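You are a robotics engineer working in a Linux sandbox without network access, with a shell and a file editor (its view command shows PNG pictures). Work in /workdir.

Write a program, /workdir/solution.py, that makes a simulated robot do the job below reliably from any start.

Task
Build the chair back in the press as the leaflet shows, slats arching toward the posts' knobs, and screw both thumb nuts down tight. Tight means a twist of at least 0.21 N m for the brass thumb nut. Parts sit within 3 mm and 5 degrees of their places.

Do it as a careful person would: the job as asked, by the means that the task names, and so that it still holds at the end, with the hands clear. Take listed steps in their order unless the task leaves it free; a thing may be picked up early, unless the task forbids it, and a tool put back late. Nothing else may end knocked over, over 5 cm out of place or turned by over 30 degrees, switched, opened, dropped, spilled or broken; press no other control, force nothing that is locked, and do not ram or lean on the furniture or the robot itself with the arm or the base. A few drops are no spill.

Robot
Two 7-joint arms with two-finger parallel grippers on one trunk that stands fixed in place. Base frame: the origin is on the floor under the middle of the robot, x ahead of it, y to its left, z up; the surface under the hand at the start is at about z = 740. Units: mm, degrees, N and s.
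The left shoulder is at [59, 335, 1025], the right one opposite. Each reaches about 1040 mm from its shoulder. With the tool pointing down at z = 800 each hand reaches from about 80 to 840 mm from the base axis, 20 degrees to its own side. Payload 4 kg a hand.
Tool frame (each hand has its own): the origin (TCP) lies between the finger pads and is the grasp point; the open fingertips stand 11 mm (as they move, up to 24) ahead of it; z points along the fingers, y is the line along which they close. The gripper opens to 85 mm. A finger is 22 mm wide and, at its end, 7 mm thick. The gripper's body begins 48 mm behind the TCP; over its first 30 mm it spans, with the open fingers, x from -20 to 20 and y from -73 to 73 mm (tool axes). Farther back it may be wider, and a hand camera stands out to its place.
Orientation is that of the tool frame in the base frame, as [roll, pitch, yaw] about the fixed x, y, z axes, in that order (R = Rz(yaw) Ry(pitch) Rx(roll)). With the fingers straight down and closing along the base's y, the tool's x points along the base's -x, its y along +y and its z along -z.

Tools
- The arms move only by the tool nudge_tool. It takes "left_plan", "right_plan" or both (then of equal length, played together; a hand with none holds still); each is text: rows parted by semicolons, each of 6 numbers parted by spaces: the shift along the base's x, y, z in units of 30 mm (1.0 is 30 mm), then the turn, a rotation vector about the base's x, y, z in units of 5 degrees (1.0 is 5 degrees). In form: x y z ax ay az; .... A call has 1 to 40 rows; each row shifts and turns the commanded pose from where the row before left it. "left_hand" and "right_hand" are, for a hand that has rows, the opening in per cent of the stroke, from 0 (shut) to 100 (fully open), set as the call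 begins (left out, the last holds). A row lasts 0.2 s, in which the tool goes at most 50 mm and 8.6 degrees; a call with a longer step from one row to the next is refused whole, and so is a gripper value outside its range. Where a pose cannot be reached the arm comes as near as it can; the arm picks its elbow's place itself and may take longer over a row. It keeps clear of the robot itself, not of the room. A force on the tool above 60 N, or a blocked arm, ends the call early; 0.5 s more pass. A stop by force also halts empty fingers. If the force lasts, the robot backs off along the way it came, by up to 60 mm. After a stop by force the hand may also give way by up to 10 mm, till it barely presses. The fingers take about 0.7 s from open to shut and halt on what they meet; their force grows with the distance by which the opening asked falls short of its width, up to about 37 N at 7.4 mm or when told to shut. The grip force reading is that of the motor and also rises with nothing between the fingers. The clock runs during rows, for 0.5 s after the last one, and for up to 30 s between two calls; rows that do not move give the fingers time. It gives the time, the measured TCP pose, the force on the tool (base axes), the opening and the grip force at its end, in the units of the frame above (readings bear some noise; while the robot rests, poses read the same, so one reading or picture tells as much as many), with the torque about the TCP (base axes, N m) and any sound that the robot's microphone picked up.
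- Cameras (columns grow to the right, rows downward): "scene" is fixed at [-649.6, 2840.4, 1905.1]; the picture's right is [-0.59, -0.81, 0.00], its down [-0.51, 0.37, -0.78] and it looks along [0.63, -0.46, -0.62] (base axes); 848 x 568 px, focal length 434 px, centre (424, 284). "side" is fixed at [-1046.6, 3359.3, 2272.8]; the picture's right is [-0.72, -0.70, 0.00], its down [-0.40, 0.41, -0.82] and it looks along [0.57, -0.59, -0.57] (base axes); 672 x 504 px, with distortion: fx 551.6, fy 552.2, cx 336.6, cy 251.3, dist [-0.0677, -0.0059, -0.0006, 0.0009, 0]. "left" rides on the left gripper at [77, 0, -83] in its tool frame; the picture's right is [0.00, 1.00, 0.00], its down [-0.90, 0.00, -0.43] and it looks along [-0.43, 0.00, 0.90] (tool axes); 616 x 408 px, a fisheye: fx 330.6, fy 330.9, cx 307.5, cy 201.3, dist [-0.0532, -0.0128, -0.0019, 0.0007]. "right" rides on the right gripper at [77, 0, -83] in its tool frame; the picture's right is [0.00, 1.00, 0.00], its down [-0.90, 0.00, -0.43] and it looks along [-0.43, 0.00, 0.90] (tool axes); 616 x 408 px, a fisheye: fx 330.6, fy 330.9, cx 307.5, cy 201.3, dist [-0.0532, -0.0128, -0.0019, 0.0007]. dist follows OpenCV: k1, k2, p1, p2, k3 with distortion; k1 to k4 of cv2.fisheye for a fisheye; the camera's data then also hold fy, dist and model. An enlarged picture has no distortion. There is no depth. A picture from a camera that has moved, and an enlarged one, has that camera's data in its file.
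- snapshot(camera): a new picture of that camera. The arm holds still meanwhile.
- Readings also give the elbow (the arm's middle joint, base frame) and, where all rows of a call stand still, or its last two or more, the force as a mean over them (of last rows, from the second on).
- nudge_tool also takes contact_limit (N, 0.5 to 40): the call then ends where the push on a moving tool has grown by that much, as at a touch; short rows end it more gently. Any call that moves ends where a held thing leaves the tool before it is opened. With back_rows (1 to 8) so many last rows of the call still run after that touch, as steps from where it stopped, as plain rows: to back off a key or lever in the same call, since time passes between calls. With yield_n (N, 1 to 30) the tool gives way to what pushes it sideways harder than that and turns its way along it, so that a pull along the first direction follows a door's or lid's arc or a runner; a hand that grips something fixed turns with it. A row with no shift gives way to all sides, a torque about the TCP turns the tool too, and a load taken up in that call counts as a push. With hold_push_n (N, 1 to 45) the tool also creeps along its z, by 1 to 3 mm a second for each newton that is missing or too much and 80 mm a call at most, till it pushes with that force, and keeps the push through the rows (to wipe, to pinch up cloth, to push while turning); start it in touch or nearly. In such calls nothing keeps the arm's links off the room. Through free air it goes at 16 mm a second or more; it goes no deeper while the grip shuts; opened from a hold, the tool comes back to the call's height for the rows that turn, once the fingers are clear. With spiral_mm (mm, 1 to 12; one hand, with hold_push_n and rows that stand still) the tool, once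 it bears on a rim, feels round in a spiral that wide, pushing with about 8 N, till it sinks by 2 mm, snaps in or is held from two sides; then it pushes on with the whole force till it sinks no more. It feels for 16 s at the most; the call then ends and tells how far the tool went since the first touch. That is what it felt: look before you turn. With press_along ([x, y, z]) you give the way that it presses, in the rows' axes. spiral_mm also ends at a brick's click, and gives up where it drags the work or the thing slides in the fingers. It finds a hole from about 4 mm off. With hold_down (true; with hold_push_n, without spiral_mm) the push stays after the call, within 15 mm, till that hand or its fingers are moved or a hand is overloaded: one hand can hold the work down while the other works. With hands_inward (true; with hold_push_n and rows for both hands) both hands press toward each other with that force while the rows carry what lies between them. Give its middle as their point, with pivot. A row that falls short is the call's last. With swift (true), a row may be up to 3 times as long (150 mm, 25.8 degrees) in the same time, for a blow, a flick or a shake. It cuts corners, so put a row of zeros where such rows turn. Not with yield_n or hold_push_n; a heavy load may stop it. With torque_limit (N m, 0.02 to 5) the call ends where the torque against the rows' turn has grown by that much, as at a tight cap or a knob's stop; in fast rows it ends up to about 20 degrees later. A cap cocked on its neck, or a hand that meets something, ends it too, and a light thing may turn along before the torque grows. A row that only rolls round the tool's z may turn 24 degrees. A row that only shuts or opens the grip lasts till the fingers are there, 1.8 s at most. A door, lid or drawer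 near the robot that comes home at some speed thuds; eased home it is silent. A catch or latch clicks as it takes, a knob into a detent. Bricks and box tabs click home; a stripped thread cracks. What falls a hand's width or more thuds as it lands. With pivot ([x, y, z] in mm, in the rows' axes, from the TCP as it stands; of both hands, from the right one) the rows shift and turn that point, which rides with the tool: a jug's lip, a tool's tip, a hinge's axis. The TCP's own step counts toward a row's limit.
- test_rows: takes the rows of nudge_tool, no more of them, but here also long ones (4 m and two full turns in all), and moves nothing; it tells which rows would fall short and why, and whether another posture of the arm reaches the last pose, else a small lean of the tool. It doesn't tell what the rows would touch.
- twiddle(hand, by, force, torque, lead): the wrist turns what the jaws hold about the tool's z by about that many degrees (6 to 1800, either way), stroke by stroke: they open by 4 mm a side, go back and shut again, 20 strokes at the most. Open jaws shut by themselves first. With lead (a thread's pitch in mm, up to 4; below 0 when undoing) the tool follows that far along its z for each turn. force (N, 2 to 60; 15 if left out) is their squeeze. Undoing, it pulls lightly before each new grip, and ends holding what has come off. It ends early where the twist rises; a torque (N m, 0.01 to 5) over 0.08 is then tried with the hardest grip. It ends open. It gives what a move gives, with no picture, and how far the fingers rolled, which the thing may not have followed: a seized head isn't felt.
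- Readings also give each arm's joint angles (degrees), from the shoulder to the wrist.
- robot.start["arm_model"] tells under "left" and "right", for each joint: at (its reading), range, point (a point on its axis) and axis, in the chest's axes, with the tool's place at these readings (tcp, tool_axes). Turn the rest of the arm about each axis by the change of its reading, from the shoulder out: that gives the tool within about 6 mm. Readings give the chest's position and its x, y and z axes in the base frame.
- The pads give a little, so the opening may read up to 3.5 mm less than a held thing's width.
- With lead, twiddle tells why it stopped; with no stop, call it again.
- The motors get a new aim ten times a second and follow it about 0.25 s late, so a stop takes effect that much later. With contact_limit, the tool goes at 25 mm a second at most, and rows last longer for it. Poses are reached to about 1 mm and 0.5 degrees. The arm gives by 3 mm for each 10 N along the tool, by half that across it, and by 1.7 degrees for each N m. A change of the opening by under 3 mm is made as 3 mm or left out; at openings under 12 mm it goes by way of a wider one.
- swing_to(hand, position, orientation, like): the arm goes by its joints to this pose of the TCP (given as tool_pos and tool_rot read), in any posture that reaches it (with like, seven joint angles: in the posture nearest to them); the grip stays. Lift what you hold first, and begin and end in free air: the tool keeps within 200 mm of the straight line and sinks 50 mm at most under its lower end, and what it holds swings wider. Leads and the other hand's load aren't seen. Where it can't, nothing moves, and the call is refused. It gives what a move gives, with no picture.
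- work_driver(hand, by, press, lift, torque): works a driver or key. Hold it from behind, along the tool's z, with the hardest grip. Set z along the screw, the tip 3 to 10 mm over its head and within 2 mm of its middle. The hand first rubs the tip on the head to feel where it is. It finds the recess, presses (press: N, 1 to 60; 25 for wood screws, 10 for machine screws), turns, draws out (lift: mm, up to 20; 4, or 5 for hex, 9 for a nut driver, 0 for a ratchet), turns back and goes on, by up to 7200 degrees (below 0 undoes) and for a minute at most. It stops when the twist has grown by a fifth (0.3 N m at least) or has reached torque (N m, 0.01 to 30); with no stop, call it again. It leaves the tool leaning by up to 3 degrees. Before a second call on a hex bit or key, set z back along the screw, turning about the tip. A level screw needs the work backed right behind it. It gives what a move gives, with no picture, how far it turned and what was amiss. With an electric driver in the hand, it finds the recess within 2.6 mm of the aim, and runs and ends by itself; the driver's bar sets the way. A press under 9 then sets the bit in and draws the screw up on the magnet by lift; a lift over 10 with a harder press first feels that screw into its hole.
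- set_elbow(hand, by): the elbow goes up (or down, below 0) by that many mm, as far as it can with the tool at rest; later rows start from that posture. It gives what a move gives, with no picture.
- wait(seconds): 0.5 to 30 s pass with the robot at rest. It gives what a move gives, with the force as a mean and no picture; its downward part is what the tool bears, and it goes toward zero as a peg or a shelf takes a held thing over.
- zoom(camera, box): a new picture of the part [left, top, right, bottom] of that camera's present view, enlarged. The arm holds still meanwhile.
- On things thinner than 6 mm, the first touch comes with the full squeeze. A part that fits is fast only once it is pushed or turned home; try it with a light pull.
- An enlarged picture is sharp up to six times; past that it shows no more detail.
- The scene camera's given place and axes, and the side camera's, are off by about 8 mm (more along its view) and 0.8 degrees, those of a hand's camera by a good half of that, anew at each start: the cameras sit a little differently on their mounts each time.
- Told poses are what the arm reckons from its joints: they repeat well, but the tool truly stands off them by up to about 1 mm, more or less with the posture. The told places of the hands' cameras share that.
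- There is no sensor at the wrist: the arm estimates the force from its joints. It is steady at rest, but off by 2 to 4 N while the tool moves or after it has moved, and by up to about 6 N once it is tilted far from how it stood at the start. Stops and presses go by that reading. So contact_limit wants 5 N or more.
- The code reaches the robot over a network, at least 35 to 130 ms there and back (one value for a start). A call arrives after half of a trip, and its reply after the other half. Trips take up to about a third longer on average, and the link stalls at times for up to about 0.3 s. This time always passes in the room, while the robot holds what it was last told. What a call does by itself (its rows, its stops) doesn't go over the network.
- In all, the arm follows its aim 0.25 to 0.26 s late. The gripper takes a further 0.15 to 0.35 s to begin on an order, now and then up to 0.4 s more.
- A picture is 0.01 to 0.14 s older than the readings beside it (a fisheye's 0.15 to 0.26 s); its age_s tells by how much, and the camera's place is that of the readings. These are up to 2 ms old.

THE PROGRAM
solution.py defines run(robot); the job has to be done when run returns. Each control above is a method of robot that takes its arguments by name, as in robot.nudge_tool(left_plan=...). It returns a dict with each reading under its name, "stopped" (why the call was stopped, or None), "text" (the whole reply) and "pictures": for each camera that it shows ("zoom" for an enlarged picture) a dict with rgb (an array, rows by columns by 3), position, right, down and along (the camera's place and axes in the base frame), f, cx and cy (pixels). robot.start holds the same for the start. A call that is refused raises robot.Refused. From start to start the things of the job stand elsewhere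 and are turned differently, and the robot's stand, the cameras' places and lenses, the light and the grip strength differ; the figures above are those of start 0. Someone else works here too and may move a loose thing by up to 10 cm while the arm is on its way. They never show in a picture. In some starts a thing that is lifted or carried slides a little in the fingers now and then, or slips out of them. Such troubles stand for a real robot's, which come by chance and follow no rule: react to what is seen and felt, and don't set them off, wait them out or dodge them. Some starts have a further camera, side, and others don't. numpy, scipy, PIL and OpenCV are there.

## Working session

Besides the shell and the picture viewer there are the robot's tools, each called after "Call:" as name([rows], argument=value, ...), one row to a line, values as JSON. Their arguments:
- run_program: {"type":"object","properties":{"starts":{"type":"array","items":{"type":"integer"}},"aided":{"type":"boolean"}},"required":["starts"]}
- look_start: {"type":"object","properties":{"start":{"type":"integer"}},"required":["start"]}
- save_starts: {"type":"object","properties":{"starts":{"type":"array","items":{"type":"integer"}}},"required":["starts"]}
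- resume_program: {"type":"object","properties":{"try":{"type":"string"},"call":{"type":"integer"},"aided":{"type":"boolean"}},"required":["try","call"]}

Start 0 reads:
clock: 0.0
left_tool_pos: [415.3, 197.0, 1148.4]
left_tool_rot: [-180.0, 0.0, 179.9]
left_force: [0.0, 0.0, 0.0]
left_ft_torque: [0.0, 0.0, 0.0]
left_gripper_width: 85.1
left_grasp_force: 0.1
left_joint angles: [-12.2, 12.6, -42.5, 76.8, 8.5, 93.7, 151.0]
left_elbow: [143.9, 354.9, 1436.0]
right_tool_pos: [355.2, -123.6, 1166.9]
right_tool_rot: [-180.0, 0.0, -180.0]
right_force: [0.0, 0.0, 0.0]
right_ft_torque: [0.0, 0.0, 0.0]
right_gripper_width: 85.1
right_grasp_force: 0.1
right_joint angles: [31.4, 6.7, -4.0, 77.2, 0.5, 96.1, 144.7]
right_elbow: [104.1, -309.0, 1443.0]
chest position: [0.0, 0.1, 1024.8]
chest axes: [[1.0, 0.0, 0.0], [0.0, 1.0, 0.0], [0.0, 0.0, 1.0]]
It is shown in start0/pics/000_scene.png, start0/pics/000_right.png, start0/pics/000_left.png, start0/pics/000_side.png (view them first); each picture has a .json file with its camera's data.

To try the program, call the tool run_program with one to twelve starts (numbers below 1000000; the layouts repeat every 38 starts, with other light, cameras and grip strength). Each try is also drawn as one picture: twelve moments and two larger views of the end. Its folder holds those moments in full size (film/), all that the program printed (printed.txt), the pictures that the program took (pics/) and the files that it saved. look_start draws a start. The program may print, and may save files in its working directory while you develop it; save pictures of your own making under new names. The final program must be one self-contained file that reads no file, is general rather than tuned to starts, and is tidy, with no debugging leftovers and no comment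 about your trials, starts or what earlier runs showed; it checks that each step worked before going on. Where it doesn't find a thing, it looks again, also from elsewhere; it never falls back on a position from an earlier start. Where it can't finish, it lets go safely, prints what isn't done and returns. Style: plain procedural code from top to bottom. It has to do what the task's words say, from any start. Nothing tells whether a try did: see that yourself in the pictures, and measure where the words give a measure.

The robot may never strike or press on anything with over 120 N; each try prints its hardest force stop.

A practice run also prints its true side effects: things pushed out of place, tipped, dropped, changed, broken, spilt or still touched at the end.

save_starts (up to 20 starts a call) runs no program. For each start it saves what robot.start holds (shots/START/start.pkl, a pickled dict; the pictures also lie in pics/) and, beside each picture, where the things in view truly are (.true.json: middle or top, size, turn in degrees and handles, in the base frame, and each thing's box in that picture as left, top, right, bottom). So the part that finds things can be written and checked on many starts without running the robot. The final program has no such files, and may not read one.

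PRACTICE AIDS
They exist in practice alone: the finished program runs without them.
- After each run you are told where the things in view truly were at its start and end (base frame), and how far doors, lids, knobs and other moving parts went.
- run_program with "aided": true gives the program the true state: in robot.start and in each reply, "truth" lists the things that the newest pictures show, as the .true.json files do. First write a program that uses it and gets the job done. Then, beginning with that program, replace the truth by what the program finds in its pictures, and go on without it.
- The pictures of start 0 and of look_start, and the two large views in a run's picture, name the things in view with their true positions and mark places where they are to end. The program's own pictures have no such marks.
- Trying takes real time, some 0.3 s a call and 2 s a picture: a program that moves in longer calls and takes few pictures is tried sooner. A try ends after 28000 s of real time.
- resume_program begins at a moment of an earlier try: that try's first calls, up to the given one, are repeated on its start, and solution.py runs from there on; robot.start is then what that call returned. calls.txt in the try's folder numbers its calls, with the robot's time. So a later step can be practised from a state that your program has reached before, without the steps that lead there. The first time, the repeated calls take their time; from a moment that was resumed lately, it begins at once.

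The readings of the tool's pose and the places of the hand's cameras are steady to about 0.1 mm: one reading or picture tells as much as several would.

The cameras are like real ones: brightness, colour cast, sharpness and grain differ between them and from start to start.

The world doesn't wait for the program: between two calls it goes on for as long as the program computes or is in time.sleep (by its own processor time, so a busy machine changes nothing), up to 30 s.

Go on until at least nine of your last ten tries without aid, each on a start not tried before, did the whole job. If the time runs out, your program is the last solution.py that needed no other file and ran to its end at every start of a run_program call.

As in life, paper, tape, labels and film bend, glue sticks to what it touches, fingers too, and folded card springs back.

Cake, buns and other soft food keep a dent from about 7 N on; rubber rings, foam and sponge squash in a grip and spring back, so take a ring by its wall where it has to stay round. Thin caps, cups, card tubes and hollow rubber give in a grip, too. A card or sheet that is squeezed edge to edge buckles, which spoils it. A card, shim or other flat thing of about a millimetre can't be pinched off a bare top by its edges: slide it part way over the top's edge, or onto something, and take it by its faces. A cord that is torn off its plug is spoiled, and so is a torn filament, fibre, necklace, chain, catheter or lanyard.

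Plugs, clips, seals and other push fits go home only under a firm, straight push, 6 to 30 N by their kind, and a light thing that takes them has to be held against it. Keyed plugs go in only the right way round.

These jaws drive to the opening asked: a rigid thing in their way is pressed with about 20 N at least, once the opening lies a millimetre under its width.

```bash
cd /workdir; ls -laR . | head -50; for f in start0/pics/*.json; do echo $f; cat $f; echo; done; nproc; free -g; python3 -V
```

```text
.:
total 16
drwxr-xr-x  4 agent agent 4096 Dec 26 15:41 .
drwxr-xr-x 22 root  root  4096 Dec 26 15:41 ..
drwxr-xr-x  2 agent agent 4096 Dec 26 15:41 pics
drwxr-xr-x  3 agent agent 4096 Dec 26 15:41 start0

./pics:
total 8
drwxr-xr-x 2 agent agent 4096 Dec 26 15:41 .
drwxr-xr-x 4 agent agent 4096 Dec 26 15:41 ..

./start0:
total 12
drwxr-xr-x 3 agent agent 4096 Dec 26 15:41 .
drwxr-xr-x 4 agent agent 4096 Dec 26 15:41 ..
drwxr-xr-x 2 agent agent 4096 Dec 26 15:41 pics

./start0/pics:
total 2076
drwxr-xr-x 2 agent agent   4096 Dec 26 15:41 .
drwxr-xr-x 3 agent agent   4096 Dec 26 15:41 ..
-rw-r--r-- 1 agent agent    272 Jan  1  1970 000_left.json
-rw-r--r-- 1 agent agent 374331 Jan  1  1970 000_left.png
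-rw-r--r-- 1 agent agent    273 Jan  1  1970 000_right.json
-rw-r--r-- 1 agent agent 399219 Jan  1  1970 000_right.png
-rw-r--r-- 1 agent agent    199 Jan  1  1970 000_scene.json
-rw-r--r-- 1 agent agent 742558 Jan  1  1970 000_scene.png
-rw-r--r-- 1 agent agent    279 Jan  1  1970 000_side.json
-rw-r--r-- 1 agent agent 577117 Jan  1  1970 000_side.png
start0/pics/000_left.json
{"position": [339.0, 197.0, 1230.8], "right": [0.0026, 1.0, -0.0009], "down": [0.9027, -0.002, 0.4302], "along": [0.4302, -0.0019, -0.9027], "f": 330.6, "cx": 307.5, "cy": 201.3, "fy": 330.9, "dist": [-0.0532, -0.0128, -0.0019, 0.0007], "model": "fisheye", "age_s": 0.209}
start0/pics/000_right.json
{"position": [278.2, -123.5, 1248.5], "right": [0.0005, 1.0, -0.0016], "down": [0.9029, 0.0001, 0.4299], "along": [0.4299, -0.0016, -0.9029], "f": 330.6, "cx": 307.5, "cy": 201.3, "fy": 330.9, "dist": [-0.0532, -0.0128, -0.0019, 0.0007], "model": "fisheye", "age_s": 0.194}
start0/pics/000_scene.json
{"position": [-649.6, 2840.4, 1905.1], "right": [-0.5882, -0.8087, 0.0], "down": [-0.5054, 0.3676, -0.7807], "along": [0.6313, -0.4592, -0.6249], "f": 433.5, "cx": 424.0, "cy": 284.0, "age_s": 0.027}
start0/pics/000_side.json
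{"position": [-1046.6, 3359.3, 2272.8], "right": [-0.7182, -0.6959, 0.0], "down": [-0.399, 0.4118, -0.8193], "along": [0.5701, -0.5884, -0.5733], "f": 551.6, "cx": 336.6, "cy": 251.3, "fy": 552.2, "dist": [-0.0677, -0.0059, -0.0006, 0.0009, 0], "model": "radial", "age_s": 0.051}
2
               total        used        free      shared  buff/cache   available
Mem:               3           0           3           0           0           3
Swap:              0           0           0
Python 3.13.15
```

View /workdir/start0/pics/000_scene.png

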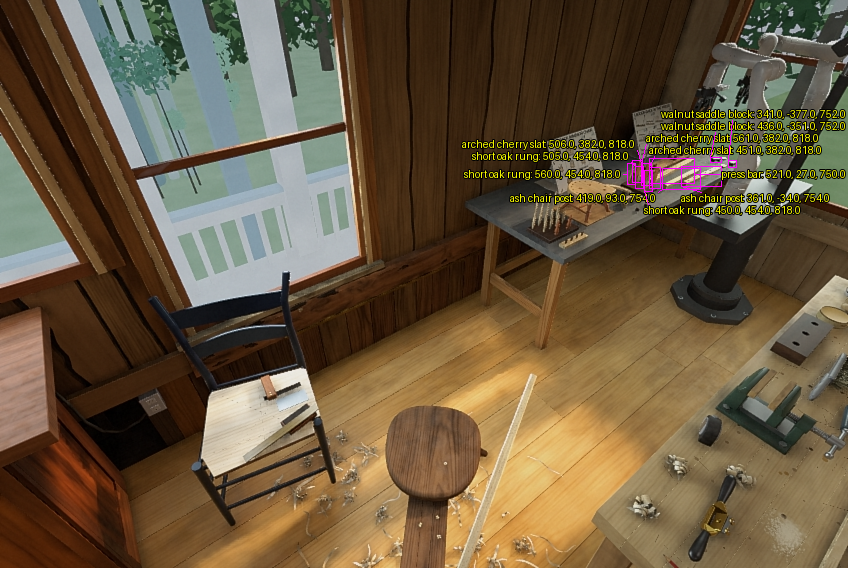

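View /workdir/start0/pics/000_right.png

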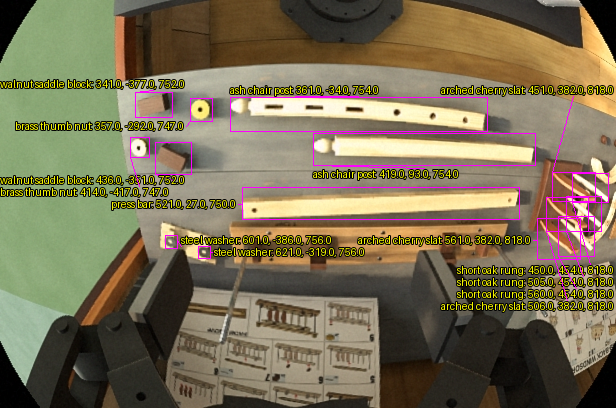

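View /workdir/start0/pics/000_left.png

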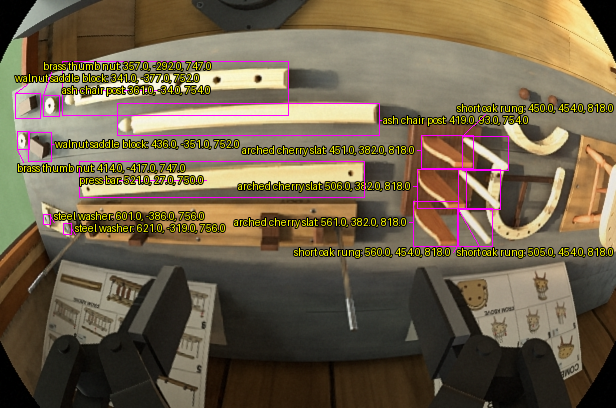

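View /workdir/start0/pics/000_side.png

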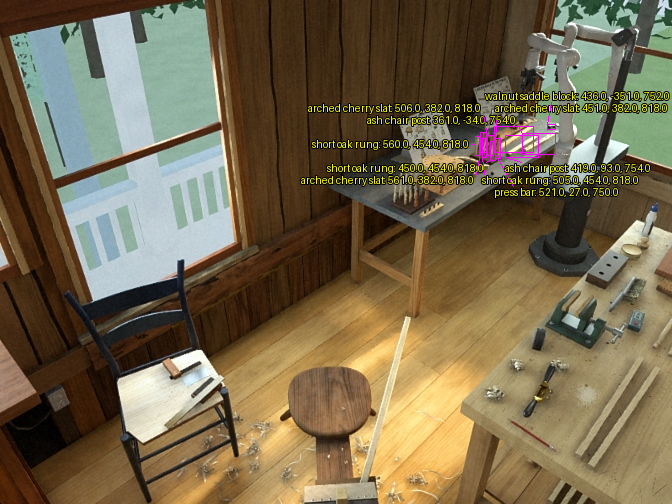

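Call:
save_starts(starts=[0,1,2,3,4,5,6,7,8,9,10,11,12,13,14,15,16,17,18,19])

```text
shots/0: start.pkl, pics/000_scene.true.json, pics/000_right.true.json, pics/000_left.true.json, pics/000_side.true.json
shots/1: start.pkl, pics/000_scene.true.json, pics/000_right.true.json, pics/000_left.true.json, pics/000_side.true.json
shots/2: start.pkl, pics/000_scene.true.json, pics/000_right.true.json, pics/000_left.true.json, pics/000_side.true.json
shots/3: start.pkl, pics/000_scene.true.json, pics/000_right.true.json, pics/000_left.true.json, pics/000_side.true.json
shots/4: start.pkl, pics/000_scene.true.json, pics/000_right.true.json, pics/000_left.true.json, pics/000_side.true.json
shots/5: start.pkl, pics/000_scene.true.json, pics/000_right.true.json, pics/000_left.true.json, pics/000_side.true.json
shots/6: start.pkl, pics/000_scene.true.json, pics/000_right.true.json, pics/000_left.true.json, pics/000_side.true.json
shots/7: start.pkl, pics/000_scene.true.json, pics/000_right.true.json, pics/000_left.true.json, pics/000_side.true.json
shots/8: start.pkl, pics/000_scene.true.json, pics/000_right.true.json, pics/000_left.true.json, pics/000_side.true.json
shots/9: start.pkl, pics/000_scene.true.json, pics/000_right.true.json, pics/000_left.true.json, pics/000_side.true.json
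shots/10: start.pkl, pics/000_scene.true.json, pics/000_right.true.json, pics/000_left.true.json, pics/000_side.true.json
shots/11: start.pkl, pics/000_scene.true.json, pics/000_right.true.json, pics/000_left.true.json, pics/000_side.true.json
shots/12: start.pkl, pics/000_scene.true.json, pics/000_right.true.json, pics/000_left.true.json, pics/000_side.true.json
shots/13: start.pkl, pics/000_scene.true.json, pics/000_right.true.json, pics/000_left.true.json, pics/000_side.true.json
shots/14: start.pkl, pics/000_scene.true.json, pics/000_right.true.json, pics/000_left.true.json, pics/000_side.true.json
shots/15: start.pkl, pics/000_scene.true.json, pics/000_right.true.json, pics/000_left.true.json, pics/000_side.true.json
shots/16: start.pkl, pics/000_scene.true.json, pics/000_right.true.json, pics/000_left.true.json, pics/000_side.true.json
shots/17: start.pkl, pics/000_scene.true.json, pics/000_right.true.json, pics/000_left.true.json, pics/000_side.true.json
shots/18: start.pkl, pics/000_scene.true.json, pics/000_right.true.json, pics/000_left.true.json, pics/000_side.true.json
shots/19: start.pkl, pics/000_scene.true.json, pics/000_right.true.json, pics/000_left.true.json, pics/000_side.true.json
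```

Call:
save_starts(starts=[20,21,22,23,24,25,26,27,28,29,30,31,32,33,34,35,36,37,38,39])

```text
shots/20: start.pkl, pics/000_scene.true.json, pics/000_right.true.json, pics/000_left.true.json, pics/000_side.true.json
shots/21: start.pkl, pics/000_scene.true.json, pics/000_right.true.json, pics/000_left.true.json, pics/000_side.true.json
shots/22: start.pkl, pics/000_scene.true.json, pics/000_right.true.json, pics/000_left.true.json, pics/000_side.true.json
shots/23: start.pkl, pics/000_scene.true.json, pics/000_right.true.json, pics/000_left.true.json, pics/000_side.true.json
shots/24: start.pkl, pics/000_scene.true.json, pics/000_right.true.json, pics/000_left.true.json, pics/000_side.true.json
shots/25: start.pkl, pics/000_scene.true.json, pics/000_right.true.json, pics/000_left.true.json, pics/000_side.true.json
shots/26: start.pkl, pics/000_scene.true.json, pics/000_right.true.json, pics/000_left.true.json, pics/000_side.true.json
shots/27: start.pkl, pics/000_scene.true.json, pics/000_right.true.json, pics/000_left.true.json, pics/000_side.true.json
shots/28: start.pkl, pics/000_scene.true.json, pics/000_right.true.json, pics/000_left.true.json, pics/000_side.true.json
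shots/29: start.pkl, pics/000_scene.true.json, pics/000_right.true.json, pics/000_left.true.json, pics/000_side.true.json
shots/30: start.pkl, pics/000_scene.true.json, pics/000_right.true.json, pics/000_left.true.json, pics/000_side.true.json
shots/31: start.pkl, pics/000_scene.true.json, pics/000_right.true.json, pics/000_left.true.json, pics/000_side.true.json
shots/32: start.pkl, pics/000_scene.true.json, pics/000_right.true.json, pics/000_left.true.json, pics/000_side.true.json
shots/33: start.pkl, pics/000_scene.true.json, pics/000_right.true.json, pics/000_left.true.json, pics/000_side.true.json
shots/34: start.pkl, pics/000_scene.true.json, pics/000_right.true.json, pics/000_left.true.json, pics/000_side.true.json
shots/35: start.pkl, pics/000_scene.true.json, pics/000_right.true.json, pics/000_left.true.json, pics/000_side.true.json
shots/36: start.pkl, pics/000_scene.true.json, pics/000_right.true.json, pics/000_left.true.json, pics/000_side.true.json
shots/37: start.pkl, pics/000_scene.true.json, pics/000_right.true.json, pics/000_left.true.json, pics/000_side.true.json
shots/38: start.pkl, pics/000_scene.true.json, pics/000_right.true.json, pics/000_left.true.json, pics/000_side.true.json
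shots/39: start.pkl, pics/000_scene.true.json, pics/000_right.true.json, pics/000_left.true.json, pics/000_side.true.json
```

```bash
cd /workdir; ls -R shots/0; cat shots/0/pics/000_right.true.json; echo; python3 -c "
import pickle
s=pickle.load(open('shots/0/start.pkl','rb'))
for k,v in s.items():
    if k=='pictures':
        for c,p in v.items(): print(c,{a:(b if a!='rgb' else b.shape) for a,b in p.items()})
    else: print(k,':',v)
"; pip list 2>/dev/null
```

```text
shots/0:
pics
start.pkl

shots/0/pics:
000_left.json
000_left.png
000_left.true.json
000_right.json
000_right.png
000_right.true.json
000_scene.json
000_scene.png
000_scene.true.json
000_side.json
000_side.png
000_side.true.json
{"time_s": 0.0, "things": [{"name": "ash chair post", "centre": [361.0, -34.0, 754.0], "size": [414.0, 28.0, 28.0], "yaw": -92.0, "tilt": 0, "foot_top_z": [740.0, 768.0], "box": [230, 97, 487, 131]}, {"name": "ash chair post", "centre": [419.0, 93.0, 754.0], "size": [414.0, 28.0, 28.0], "yaw": -89.0, "tilt": 180, "foot_top_z": [740.0, 768.0], "box": [313, 133, 535, 165]}, {"name": "short oak rung", "centre": [450.0, 454.0, 818.0], "size": [13.0, 13.0, 138.0], "yaw": -90.0, "tilt": 0, "foot_top_z": [749.0, 887.0], "box": [572, 173, 608, 202]}, {"name": "short oak rung", "centre": [505.0, 454.0, 818.0], "size": [13.0, 13.0, 138.0], "yaw": -90.0, "tilt": 0, "foot_top_z": [749.0, 887.0], "box": [566, 196, 601, 231]}, {"name": "short oak rung", "centre": [560.0, 454.0, 818.0], "size": [13.0, 13.0, 138.0], "yaw": -90.0, "tilt": 0, "foot_top_z": [749.0, 887.0], "box": [558, 216, 594, 256]}, {"name": "arched cherry slat", "centre": [451.0, 382.0, 818.0], "size": [38.0, 6.0, 138.0], "yaw": -90.0, "tilt": 0, "foot_top_z": [749.0, 887.0], "box": [552, 172, 595, 201]}, {"name": "arched cherry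 slat", "centre": [506.0, 382.0, 818.0], "size": [38.0, 6.0, 138.0], "yaw": -90.0, "tilt": 0, "foot_top_z": [749.0, 887.0], "box": [546, 197, 588, 231]}, {"name": "arched cherry slat", "centre": [561.0, 382.0, 818.0], "size": [38.0, 6.0, 138.0], "yaw": -90.0, "tilt": 0, "foot_top_z": [749.0, 887.0], "box": [537, 218, 580, 259]}, {"name": "walnut saddle block", "centre": [436.0, -351.0, 752.0], "size": [28.0, 50.0, 24.0], "yaw": -29.0, "tilt": 0, "foot_top_z": [740.0, 764.0], "box": [155, 142, 191, 174]}, {"name": "walnut saddle block", "centre": [341.0, -377.0, 752.0], "size": [28.0, 50.0, 24.0], "yaw": -174.0, "tilt": 0, "foot_top_z": [740.0, 764.0], "box": [135, 92, 172, 117]}, {"name": "press bar", "centre": [521.0, 27.0, 750.0], "size": [520.0, 30.0, 20.0], "yaw": -88.0, "tilt": 0, "foot_top_z": [740.0, 760.0], "box": [242, 187, 519, 219]}, {"name": "steel washer", "centre": [621.0, -319.0, 756.0], "size": [24.0, 24.0, 3.0], "yaw": -107.0, "tilt": 0, "foot_top_z": [755.0, 758.0], "box": [198, 246, 210, 258]}, {"name": "steel washer", "centre": [601.0, -386.0, 756.0], "size": [24.0, 24.0, 3.0], "yaw": -107.0, "tilt": 0, "foot_top_z": [755.0, 758.0], "box": [165, 235, 177, 248]}, {"name": "brass thumb nut", "centre": [357.0, -292.0, 747.0], "size": [32.0, 32.0, 15.0], "yaw": -87.0, "tilt": 0, "foot_top_z": [740.0, 755.0], "box": [190, 98, 212, 121]}, {"name": "brass thumb nut", "centre": [414.0, -417.0, 747.0], "size": [32.0, 32.0, 15.0], "yaw": -67.0, "tilt": 0, "foot_top_z": [740.0, 755.0], "box": [130, 137, 149, 157]}]}
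stopped : None
text : clock: 0.0
left_tool_pos: [415.3, 197.0, 1148.4]
left_tool_rot: [-180.0, 0.0, 179.9]
left_force: [0.0, 0.0, 0.0]
left_ft_torque: [0.0, 0.0, 0.0]
left_gripper_width: 85.1
left_grasp_force: 0.1
left_joint angles: [-12.2, 12.6, -42.5, 76.8, 8.5, 93.7, 151.0]
left_elbow: [143.9, 354.9, 1436.0]
right_tool_pos: [355.2, -123.6, 1166.9]
right_tool_rot: [-180.0, 0.0, -180.0]
right_force: [0.0, 0.0, 0.0]
right_ft_torque: [0.0, 0.0, 0.0]
right_gripper_width: 85.1
right_grasp_force: 0.1
right_joint angles: [31.4, 6.7, -4.0, 77.2, 0.5, 96.1, 144.7]
right_elbow: [104.1, -309.0, 1443.0]
chest position: [0.0, 0.1, 1024.8]
chest axes: [[1.0, 0.0, 0.0], [0.0, 1.0, 0.0], [0.0, 0.0, 1.0]]
clock : 0.0
left_tool_pos : [415.3, 197.0, 1148.4]
left_tool_rot : [-180.0, 0.0, 179.9]
left_force : [0.0, 0.0, 0.0]
left_ft_torque : [0.0, 0.0, 0.0]
left_gripper_width : 85.1
left_grasp_force : 0.1
left_joint angles : [-12.2, 12.6, -42.5, 76.8, 8.5, 93.7, 151.0]
left_elbow : [143.9, 354.9, 1436.0]
right_tool_pos : [355.2, -123.6, 1166.9]
right_tool_rot : [-180.0, 0.0, -180.0]
right_force : [0.0, 0.0, 0.0]
right_ft_torque : [0.0, 0.0, 0.0]
right_gripper_width : 85.1
right_grasp_force : 0.1
right_joint angles : [31.4, 6.7, -4.0, 77.2, 0.5, 96.1, 144.7]
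right_elbow : [104.1, -309.0, 1443.0]
chest position : [0.0, 0.1, 1024.8]
chest axes : [[1.0, 0.0, 0.0], [0.0, 1.0, 0.0], [0.0, 0.0, 1.0]]
scene {'position': array([-649.6, 2840.4, 1905.1]), 'right': array([-0.5882, -0.8087,  0.    ]), 'down': array([-0.5054,  0.3676, -0.7807]), 'along': array([ 0.6313, -0.4592, -0.6249]), 'f': 433.5, 'cx': 424.0, 'cy': 284.0, 'age_s': 0.027, 'rgb': (568, 848, 3)}
right {'position': array([ 278.2, -123.5, 1248.5]), 'right': array([ 5.0e-04,  1.0e+00, -1.6e-03]), 'down': array([9.029e-01, 1.000e-04, 4.299e-01]), 'along': array([ 0.4299, -0.0016, -0.9029]), 'f': 330.6, 'cx': 307.5, 'cy': 201.3, 'fy': 330.9, 'dist': array([-0.0532, -0.0128, -0.0019,  0.0007]), 'model': 'fisheye', 'age_s': 0.194, 'rgb': (408, 616, 3)}
left {'position': array([ 339. ,  197. , 1230.8]), 'right': array([ 2.6e-03,  1.0e+00, -9.0e-04]), 'down': array([ 0.9027, -0.002 ,  0.4302]), 'along': array([ 0.4302, -0.0019, -0.9027]), 'f': 330.6, 'cx': 307.5, 'cy': 201.3, 'fy': 330.9, 'dist': array([-0.0532, -0.0128, -0.0019,  0.0007]), 'model': 'fisheye', 'age_s': 0.209, 'rgb': (408, 616, 3)}
side {'position': array([-1046.6,  3359.3,  2272.8]), 'right': array([-0.7182, -0.6959,  0.    ]), 'down': array([-0.399 ,  0.4118, -0.8193]), 'along': array([ 0.5701, -0.5884, -0.5733]), 'f': 551.6, 'cx': 336.6, 'cy': 251.3, 'fy': 552.2, 'dist': array([-0.0677, -0.0059, -0.0006,  0.0009,  0.    ]), 'model': 'radial', 'age_s': 0.051, 'rgb': (504, 672, 3)}
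arm_model : {'left': {'at': [-12.17, 12.62, -42.51, 76.85, 8.5, 93.75, 151.02], 'range': [[-175.0, 175.0], [-126.0, 126.0], [-175.0, 175.0], [2.0, 145.0], [-175.0, 175.0], [-117.0, 117.0], [-175.0, 175.0]], 'point': [[60.0, 330.0, -128.4], [58.9, 335.3, 0.0], [102.5, 351.2, 205.3], [144.3, 355.4, 411.5], [322.9, 248.8, 426.1], [415.2, 197.3, 433.0], [415.1, 197.1, 265.5]], 'axis': [[0.0, 0.0, -1.0], [-0.2108, 0.9775, 0.0], [0.2136, 0.0461, 0.9758], [0.4891, 0.8596, -0.1477], [0.8721, -0.485, 0.0651], [0.486, 0.8739, -0.0002], [-0.0003, -0.0001, -1.0]], 'slides': [False, False, False, False, False, False, False], 'tcp': [415.0, 197.1, 123.5], 'tool_axes': [[-1.0, 0.0018, 0.0003], [0.0018, 1.0, -0.0001], [-0.0003, -0.0001, -1.0]]}, 'right': {'at': [31.4, 6.67, -3.98, 77.25, 0.5, 96.14, 144.71], 'range': [[-175.0, 175.0], [-126.0, 126.0], [-175.0, 175.0], [2.0, 145.0], [-175.0, 175.0], [-117.0, 117.0], [-175.0, 175.0]], 'point': [[60.0, -330.0, -128.4], [62.8, -334.6, 0.0], [87.0, -327.3, 209.0], [104.2, -309.4, 418.0], [269.6, -184.4, 440.2], [355.5, -123.4, 451.4], [355.3, -123.4, 284.0]], 'axis': [[0.0, 0.0, 1.0], [-0.5209, 0.8536, 0.0], [-0.0991, -0.0605, -0.9932], [-0.5785, 0.8157, 0.0081], [-0.8116, -0.5745, -0.1062], [-0.5778, 0.8162, -0.0006], [0.0002, 0.0009, 1.0]], 'slides': [False, False, False, False, False, False, False], 'tcp': [355.3, -123.5, 141.9], 'tool_axes': [[-1.0, 0.0, 0.0002], [0.0, 1.0, -0.0009], [-0.0002, -0.0009, -1.0]]}}
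```

```bash
cd /workdir; mkdir -p v; cat > mont.py <<'E'
import pickle,numpy as np,cv2,sys
for g in range(0,40,8):
    rows=[]
    ims=[]
    for i in range(g,g+8):
        s=pickle.load(open(f'shots/{i}/start.pkl','rb'))
        a=np.hstack([s['pictures']['right']['rgb'],s['pictures']['left']['rgb']])
        a=cv2.resize(a,None,fx=.75,fy=.75,interpolation=cv2.INTER_AREA)
        cv2.putText(a,str(i),(5,25),0,1,(255,0,0),2)
        ims.append(a)
    m=np.vstack([np.hstack(ims[k:k+2]) for k in range(0,8,2)])
    cv2.imwrite(f'v/m{g}.png',m[...,::-1])
E
python3 mont.py; python3 - <<'E'
import json,glob,pickle
for i in range(40):
    th={}
    for f in glob.glob(f'/workdir/shots/{i}/pics/*.true.json'):
        for t in json.load(open(f))['things']:
            th[(t['name'],tuple(t['centre']))]=t
    s=pickle.load(open(f'/workdir/shots/{i}/start.pkl','rb'))
    print(i,s['left_tool_pos'],s['right_tool_pos'],s['chest position'],list(s['pictures']))
    if i<6:
      for k in sorted(th): print('    ',k[0],th[k]['centre'],th[k]['size'],th[k]['yaw'],th[k]['tilt'])
E
```

```text
0 [415.3, 197.0, 1148.4] [355.2, -123.6, 1166.9] [0.0, 0.1, 1024.8] ['scene', 'right', 'left', 'side']
     arched cherry slat [451.0, 382.0, 818.0] [38.0, 6.0, 138.0] -90.0 0
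     arched cherry slat [506.0, 382.0, 818.0] [38.0, 6.0, 138.0] -90.0 0
     arched cherry slat [561.0, 382.0, 818.0] [38.0, 6.0, 138.0] -90.0 0
     ash chair post [361.0, -34.0, 754.0] [414.0, 28.0, 28.0] -92.0 0
     ash chair post [419.0, 93.0, 754.0] [414.0, 28.0, 28.0] -89.0 180
     brass thumb nut [357.0, -292.0, 747.0] [32.0, 32.0, 15.0] -87.0 0
     brass thumb nut [414.0, -417.0, 747.0] [32.0, 32.0, 15.0] -67.0 0
     press bar [521.0, 27.0, 750.0] [520.0, 30.0, 20.0] -88.0 0
     short oak rung [450.0, 454.0, 818.0] [13.0, 13.0, 138.0] -90.0 0
     short oak rung [505.0, 454.0, 818.0] [13.0, 13.0, 138.0] -90.0 0
     short oak rung [560.0, 454.0, 818.0] [13.0, 13.0, 138.0] -90.0 0
     steel washer [601.0, -386.0, 756.0] [24.0, 24.0, 3.0] -107.0 0
     steel washer [621.0, -319.0, 756.0] [24.0, 24.0, 3.0] -107.0 0
     walnut saddle block [341.0, -377.0, 752.0] [28.0, 50.0, 24.0] -174.0 0
     walnut saddle block [436.0, -351.0, 752.0] [28.0, 50.0, 24.0] -29.0 0
1 [438.6, 137.5, 1131.6] [349.2, -140.6, 1157.0] [0.1, -0.1, 1024.9] ['scene', 'right', 'left', 'side']
     arched cherry slat [598.0, 316.0, 818.0] [38.0, 6.0, 138.0] -105.0 0
     arched cherry slat [651.0, 301.0, 818.0] [38.0, 6.0, 138.0] -105.0 0
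     arched cherry slat [705.0, 287.0, 818.0] [38.0, 6.0, 138.0] -105.0 0
     ash chair post [561.0, -47.0, 754.0] [414.0, 28.0, 28.0] -90.0 0
     ash chair post [624.0, -101.0, 754.0] [414.0, 28.0, 28.0] -91.0 180
     brass thumb nut [503.0, -145.0, 747.0] [32.0, 32.0, 15.0] -143.0 0
     brass thumb nut [633.0, -411.0, 747.0] [32.0, 32.0, 15.0] -8.0 0
     press bar [691.0, -89.0, 750.0] [520.0, 30.0, 20.0] -91.0 0
     short oak rung [617.0, 385.0, 818.0] [13.0, 13.0, 138.0] -105.0 0
     short oak rung [670.0, 371.0, 818.0] [13.0, 13.0, 138.0] -105.0 0
     short oak rung [723.0, 356.0, 818.0] [13.0, 13.0, 138.0] -105.0 0
     steel washer [769.0, -412.0, 756.0] [24.0, 24.0, 3.0] -103.0 0
     steel washer [785.0, -344.0, 756.0] [24.0, 24.0, 3.0] -103.0 0
     walnut saddle block [527.0, -366.0, 752.0] [28.0, 50.0, 24.0] -126.0 0
     walnut saddle block [542.0, -288.0, 752.0] [28.0, 50.0, 24.0] -94.0 0
2 [424.6, 175.7, 1119.1] [426.7, -171.4, 1098.6] [0.2, 0.2, 1024.9] ['scene', 'right', 'left', 'side']
     arched cherry slat [450.0, 332.0, 818.0] [38.0, 6.0, 138.0] -93.0 0
     arched cherry slat [505.0, 329.0, 818.0] [38.0, 6.0, 138.0] -93.0 0
     arched cherry slat [560.0, 326.0, 818.0] [38.0, 6.0, 138.0] -93.0 0
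     ash chair post [465.0, -40.0, 754.0] [414.0, 28.0, 28.0] 95.0 0
     ash chair post [573.0, -22.0, 754.0] [414.0, 28.0, 28.0] -89.0 180
     brass thumb nut [503.0, -415.0, 747.0] [32.0, 32.0, 15.0] 46.0 0
     brass thumb nut [569.0, -384.0, 747.0] [32.0, 32.0, 15.0] -174.0 0
     parts block [507.0, 368.0, 751.0] [125.0, 160.0, 22.0] -93.0 0
     press bar [634.0, 12.0, 750.0] [520.0, 30.0, 20.0] -91.0 0
     short oak rung [454.0, 403.0, 818.0] [13.0, 13.0, 138.0] -93.0 0
     short oak rung [509.0, 401.0, 818.0] [13.0, 13.0, 138.0] -93.0 0
     short oak rung [564.0, 398.0, 818.0] [13.0, 13.0, 138.0] -93.0 0
     steel washer [656.0, -400.0, 756.0] [24.0, 24.0, 3.0] -102.0 0
     steel washer [670.0, -331.0, 756.0] [24.0, 24.0, 3.0] -102.0 0
     walnut saddle block [416.0, -373.0, 752.0] [28.0, 50.0, 24.0] 2.0 0
     walnut saddle block [472.0, -301.0, 752.0] [28.0, 50.0, 24.0] -94.0 0
3 [356.3, 120.3, 1160.4] [440.2, -132.8, 1114.2] [0.1, -0.1, 1024.9] ['scene', 'right', 'left', 'side']
     arched cherry slat [489.0, 326.0, 818.0] [38.0, 6.0, 138.0] -68.0 0
     arched cherry slat [540.0, 347.0, 818.0] [38.0, 6.0, 138.0] -68.0 0
     arched cherry slat [591.0, 367.0, 818.0] [38.0, 6.0, 138.0] -68.0 0
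     ash chair post [454.0, 49.0, 754.0] [414.0, 28.0, 28.0] -96.0 0
     ash chair post [523.0, -13.0, 754.0] [414.0, 28.0, 28.0] -91.0 180
     brass thumb nut [577.0, -347.0, 747.0] [32.0, 32.0, 15.0] -102.0 0
     brass thumb nut [730.0, -393.0, 747.0] [32.0, 32.0, 15.0] 175.0 0
     press bar [579.0, -18.0, 750.0] [520.0, 30.0, 20.0] -90.0 0
     short oak rung [462.0, 393.0, 818.0] [13.0, 13.0, 138.0] -68.0 0
     short oak rung [513.0, 413.0, 818.0] [13.0, 13.0, 138.0] -68.0 0
     short oak rung [564.0, 434.0, 818.0] [13.0, 13.0, 138.0] -68.0 0
     steel washer [652.0, -395.0, 756.0] [24.0, 24.0, 3.0] -95.0 0
     steel washer [658.0, -326.0, 756.0] [24.0, 24.0, 3.0] -95.0 0
     walnut saddle block [501.0, -353.0, 752.0] [28.0, 50.0, 24.0] 95.0 0
     walnut saddle block [503.0, -277.0, 752.0] [28.0, 50.0, 24.0] -51.0 0
4 [351.1, 133.6, 1198.5] [427.1, -170.8, 1152.5] [0.0, 0.1, 1024.6] ['scene', 'right', 'left', 'side']
     arched cherry slat [529.0, 339.0, 818.0] [38.0, 6.0, 138.0] -120.0 0
     arched cherry slat [577.0, 311.0, 818.0] [38.0, 6.0, 138.0] -120.0 0
     arched cherry slat [625.0, 284.0, 818.0] [38.0, 6.0, 138.0] -120.0 0
     ash chair post [485.0, -1.0, 754.0] [414.0, 28.0, 28.0] -88.0 0
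     ash chair post [593.0, -47.0, 754.0] [414.0, 28.0, 28.0] -91.0 180
     brass thumb nut [507.0, -468.0, 747.0] [32.0, 32.0, 15.0] -125.0 0
     brass thumb nut [594.0, -328.0, 747.0] [32.0, 32.0, 15.0] 54.0 0
     press bar [661.0, -56.0, 750.0] [520.0, 30.0, 20.0] -88.0 0
     short oak rung [565.0, 401.0, 818.0] [13.0, 13.0, 138.0] -120.0 0
     short oak rung [613.0, 374.0, 818.0] [13.0, 13.0, 138.0] -120.0 0
     short oak rung [661.0, 347.0, 818.0] [13.0, 13.0, 138.0] -120.0 0
     steel washer [719.0, -436.0, 756.0] [24.0, 24.0, 3.0] -98.0 0
     steel washer [728.0, -367.0, 756.0] [24.0, 24.0, 3.0] -98.0 0
     walnut saddle block [625.0, -392.0, 752.0] [28.0, 50.0, 24.0] -90.0 0
     walnut saddle block [873.0, -462.0, 752.0] [28.0, 50.0, 24.0] -132.0 0
5 [327.9, 551.6, 1102.2] [348.8, -140.5, 1194.1] [-0.1, 0.1, 1024.9] ['scene', 'right', 'left', 'side']
     arched cherry slat [630.0, 264.0, 818.0] [38.0, 6.0, 138.0] -88.0 0
     arched cherry slat [685.0, 266.0, 818.0] [38.0, 6.0, 138.0] -88.0 0
     arched cherry slat [740.0, 267.0, 818.0] [38.0, 6.0, 138.0] -88.0 0
     ash chair post [468.0, -48.0, 754.0] [414.0, 28.0, 28.0] -91.0 0
     ash chair post [528.0, -47.0, 754.0] [414.0, 28.0, 28.0] -90.0 180
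     brass thumb nut [640.0, -6.0, 747.0] [32.0, 32.0, 15.0] -25.0 0
     brass thumb nut [777.0, -457.0, 747.0] [32.0, 32.0, 15.0] -102.0 0
     press bar [573.0, -42.0, 750.0] [520.0, 30.0, 20.0] -90.0 0
     short oak rung [628.0, 336.0, 818.0] [13.0, 13.0, 138.0] -88.0 0
     short oak rung [683.0, 338.0, 818.0] [13.0, 13.0, 138.0] -88.0 0
     short oak rung [738.0, 339.0, 818.0] [13.0, 13.0, 138.0] -88.0 0
     steel washer [665.0, -384.0, 756.0] [24.0, 24.0, 3.0] -73.0 0
     steel washer [685.0, -451.0, 756.0] [24.0, 24.0, 3.0] -73.0 0
     walnut hand knob [458.0, 530.0, 748.0] [21.0, 21.0, 17.0] -90.0 0
     walnut saddle block [466.0, -348.0, 752.0] [28.0, 50.0, 24.0] 120.0 0
     walnut saddle block [542.0, -360.0, 752.0] [28.0, 50.0, 24.0] 77.0 0
6 [439.0, 136.1, 1123.2] [422.6, -181.0, 1116.5] [0.1, -0.1, 1024.7] ['scene', 'right', 'left', 'side']
7 [307.2, 576.4, 1193.2] [339.5, -160.2, 1172.8] [0.1, -0.2, 1024.9] ['scene', 'right', 'left', 'side']
8 [437.8, 140.3, 1112.2] [337.8, -166.2, 1178.4] [-0.0, -0.1, 1025.0] ['scene', 'right', 'left', 'side']
9 [360.8, 105.7, 1181.5] [393.9, -238.3, 1132.3] [0.0, 0.1, 1024.9] ['scene', 'right', 'left', 'side']
10 [398.5, 229.1, 1107.3] [362.4, -100.5, 1188.4] [0.1, 0.0, 1024.5] ['scene', 'right', 'left', 'side']
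11 [434.1, 152.2, 1074.6] [433.9, -152.0, 1120.0] [0.1, 0.1, 1024.8] ['scene', 'right', 'left', 'side']
12 [361.2, 103.6, 1186.4] [415.9, -196.8, 1143.6] [0.1, 0.1, 1024.9] ['scene', 'right', 'left', 'side']
13 [362.1, 102.4, 1187.8] [341.4, -159.4, 1195.0] [0.2, 0.2, 1024.8] ['scene', 'right', 'left', 'side']
14 [426.1, 173.1, 1123.4] [359.3, -113.8, 1180.2] [-0.0, 0.2, 1024.8] ['scene', 'right', 'left', 'side']
15 [355.2, 124.5, 1166.3] [414.9, -197.4, 1099.9] [-0.2, 0.1, 1024.7] ['scene', 'right', 'left', 'side']
16 [439.0, 137.8, 1115.0] [322.7, -192.8, 1199.8] [-0.0, -0.1, 1024.7] ['scene', 'right', 'left', 'side']
17 [364.5, 93.0, 1156.1] [417.5, -192.3, 1142.4] [-0.1, -0.0, 1024.9] ['scene', 'right', 'left', 'side']
18 [369.3, 71.5, 1154.2] [383.6, -254.2, 1159.8] [-0.0, 0.1, 1024.9] ['scene', 'right', 'left', 'side']
19 [353.7, 126.1, 1180.8] [418.8, -189.8, 1153.0] [-0.0, 0.1, 1024.7] ['scene', 'right', 'left', 'side']
20 [413.9, 200.0, 1101.1] [359.2, -111.9, 1145.1] [-0.2, 0.0, 1024.9] ['scene', 'right', 'left', 'side']
21 [300.6, 584.6, 1188.0] [440.5, -129.9, 1097.0] [-0.0, -0.2, 1024.8] ['scene', 'right', 'left', 'side']
22 [407.0, 213.3, 1163.3] [428.8, -165.5, 1109.5] [0.1, -0.0, 1024.8] ['scene', 'right', 'left', 'side']
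23 [433.2, 155.7, 1123.3] [403.5, -221.6, 1124.0] [-0.0, -0.1, 1024.9] ['scene', 'right', 'left', 'side']
24 [433.2, 153.2, 1073.9] [427.6, -170.3, 1132.5] [0.0, 0.2, 1024.6] ['scene', 'right', 'left', 'side']
25 [398.4, 229.7, 1180.7] [450.2, -92.1, 1104.1] [-0.0, 0.1, 1024.9] ['scene', 'right', 'left', 'side']
26 [353.8, 127.6, 1179.8] [341.6, -159.3, 1198.5] [-0.2, 0.1, 1024.8] ['scene', 'right', 'left', 'side']
27 [437.9, 140.6, 1111.2] [409.9, -208.4, 1168.8] [0.1, 0.0, 1024.8] ['scene', 'right', 'left', 'side']
28 [421.2, 184.5, 1150.0] [416.8, -193.4, 1109.6] [-0.0, -0.2, 1025.0] ['scene', 'right', 'left', 'side']
29 [417.0, 193.7, 1158.7] [428.7, -166.8, 1147.8] [0.1, 0.3, 1024.8] ['scene', 'right', 'left', 'side']
30 [446.5, 108.9, 1123.3] [385.4, -251.0, 1191.3] [-0.1, -0.0, 1024.9] ['scene', 'right', 'left', 'side']
31 [419.4, 186.7, 1149.6] [427.4, -169.2, 1119.3] [0.0, 0.0, 1024.8] ['scene', 'right', 'left', 'side']
32 [350.4, 136.5, 1178.2] [332.1, -176.4, 1188.8] [0.0, -0.1, 1025.0] ['scene', 'right', 'left', 'side']
33 [442.6, 124.3, 1104.3] [445.7, -311.0, 1104.5] [0.1, -0.0, 1024.8] ['scene', 'right', 'left', 'side']
34 [434.4, 150.9, 1109.9] [421.6, -183.1, 1098.8] [-0.1, 0.1, 1024.7] ['scene', 'right', 'left', 'side']
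35 [408.0, 211.7, 1122.2] [340.3, -159.7, 1183.4] [0.2, 0.1, 1024.6] ['scene', 'right', 'left', 'side']
36 [339.9, 161.2, 1195.0] [418.6, -190.0, 1109.2] [0.2, 0.1, 1024.8] ['scene', 'right', 'left', 'side']
37 [302.3, 581.7, 1173.2] [361.5, -103.4, 1179.4] [0.0, -0.0, 1024.7] ['scene', 'right', 'left', 'side']
38 [401.6, 224.9, 1100.2] [344.3, -152.2, 1196.8] [-0.0, 0.0, 1024.6] ['scene', 'right', 'left', 'side']
39 [319.6, 558.0, 1117.2] [410.4, -207.1, 1162.4] [-0.1, 0.0, 1024.8] ['scene', 'right', 'left', 'side']
```

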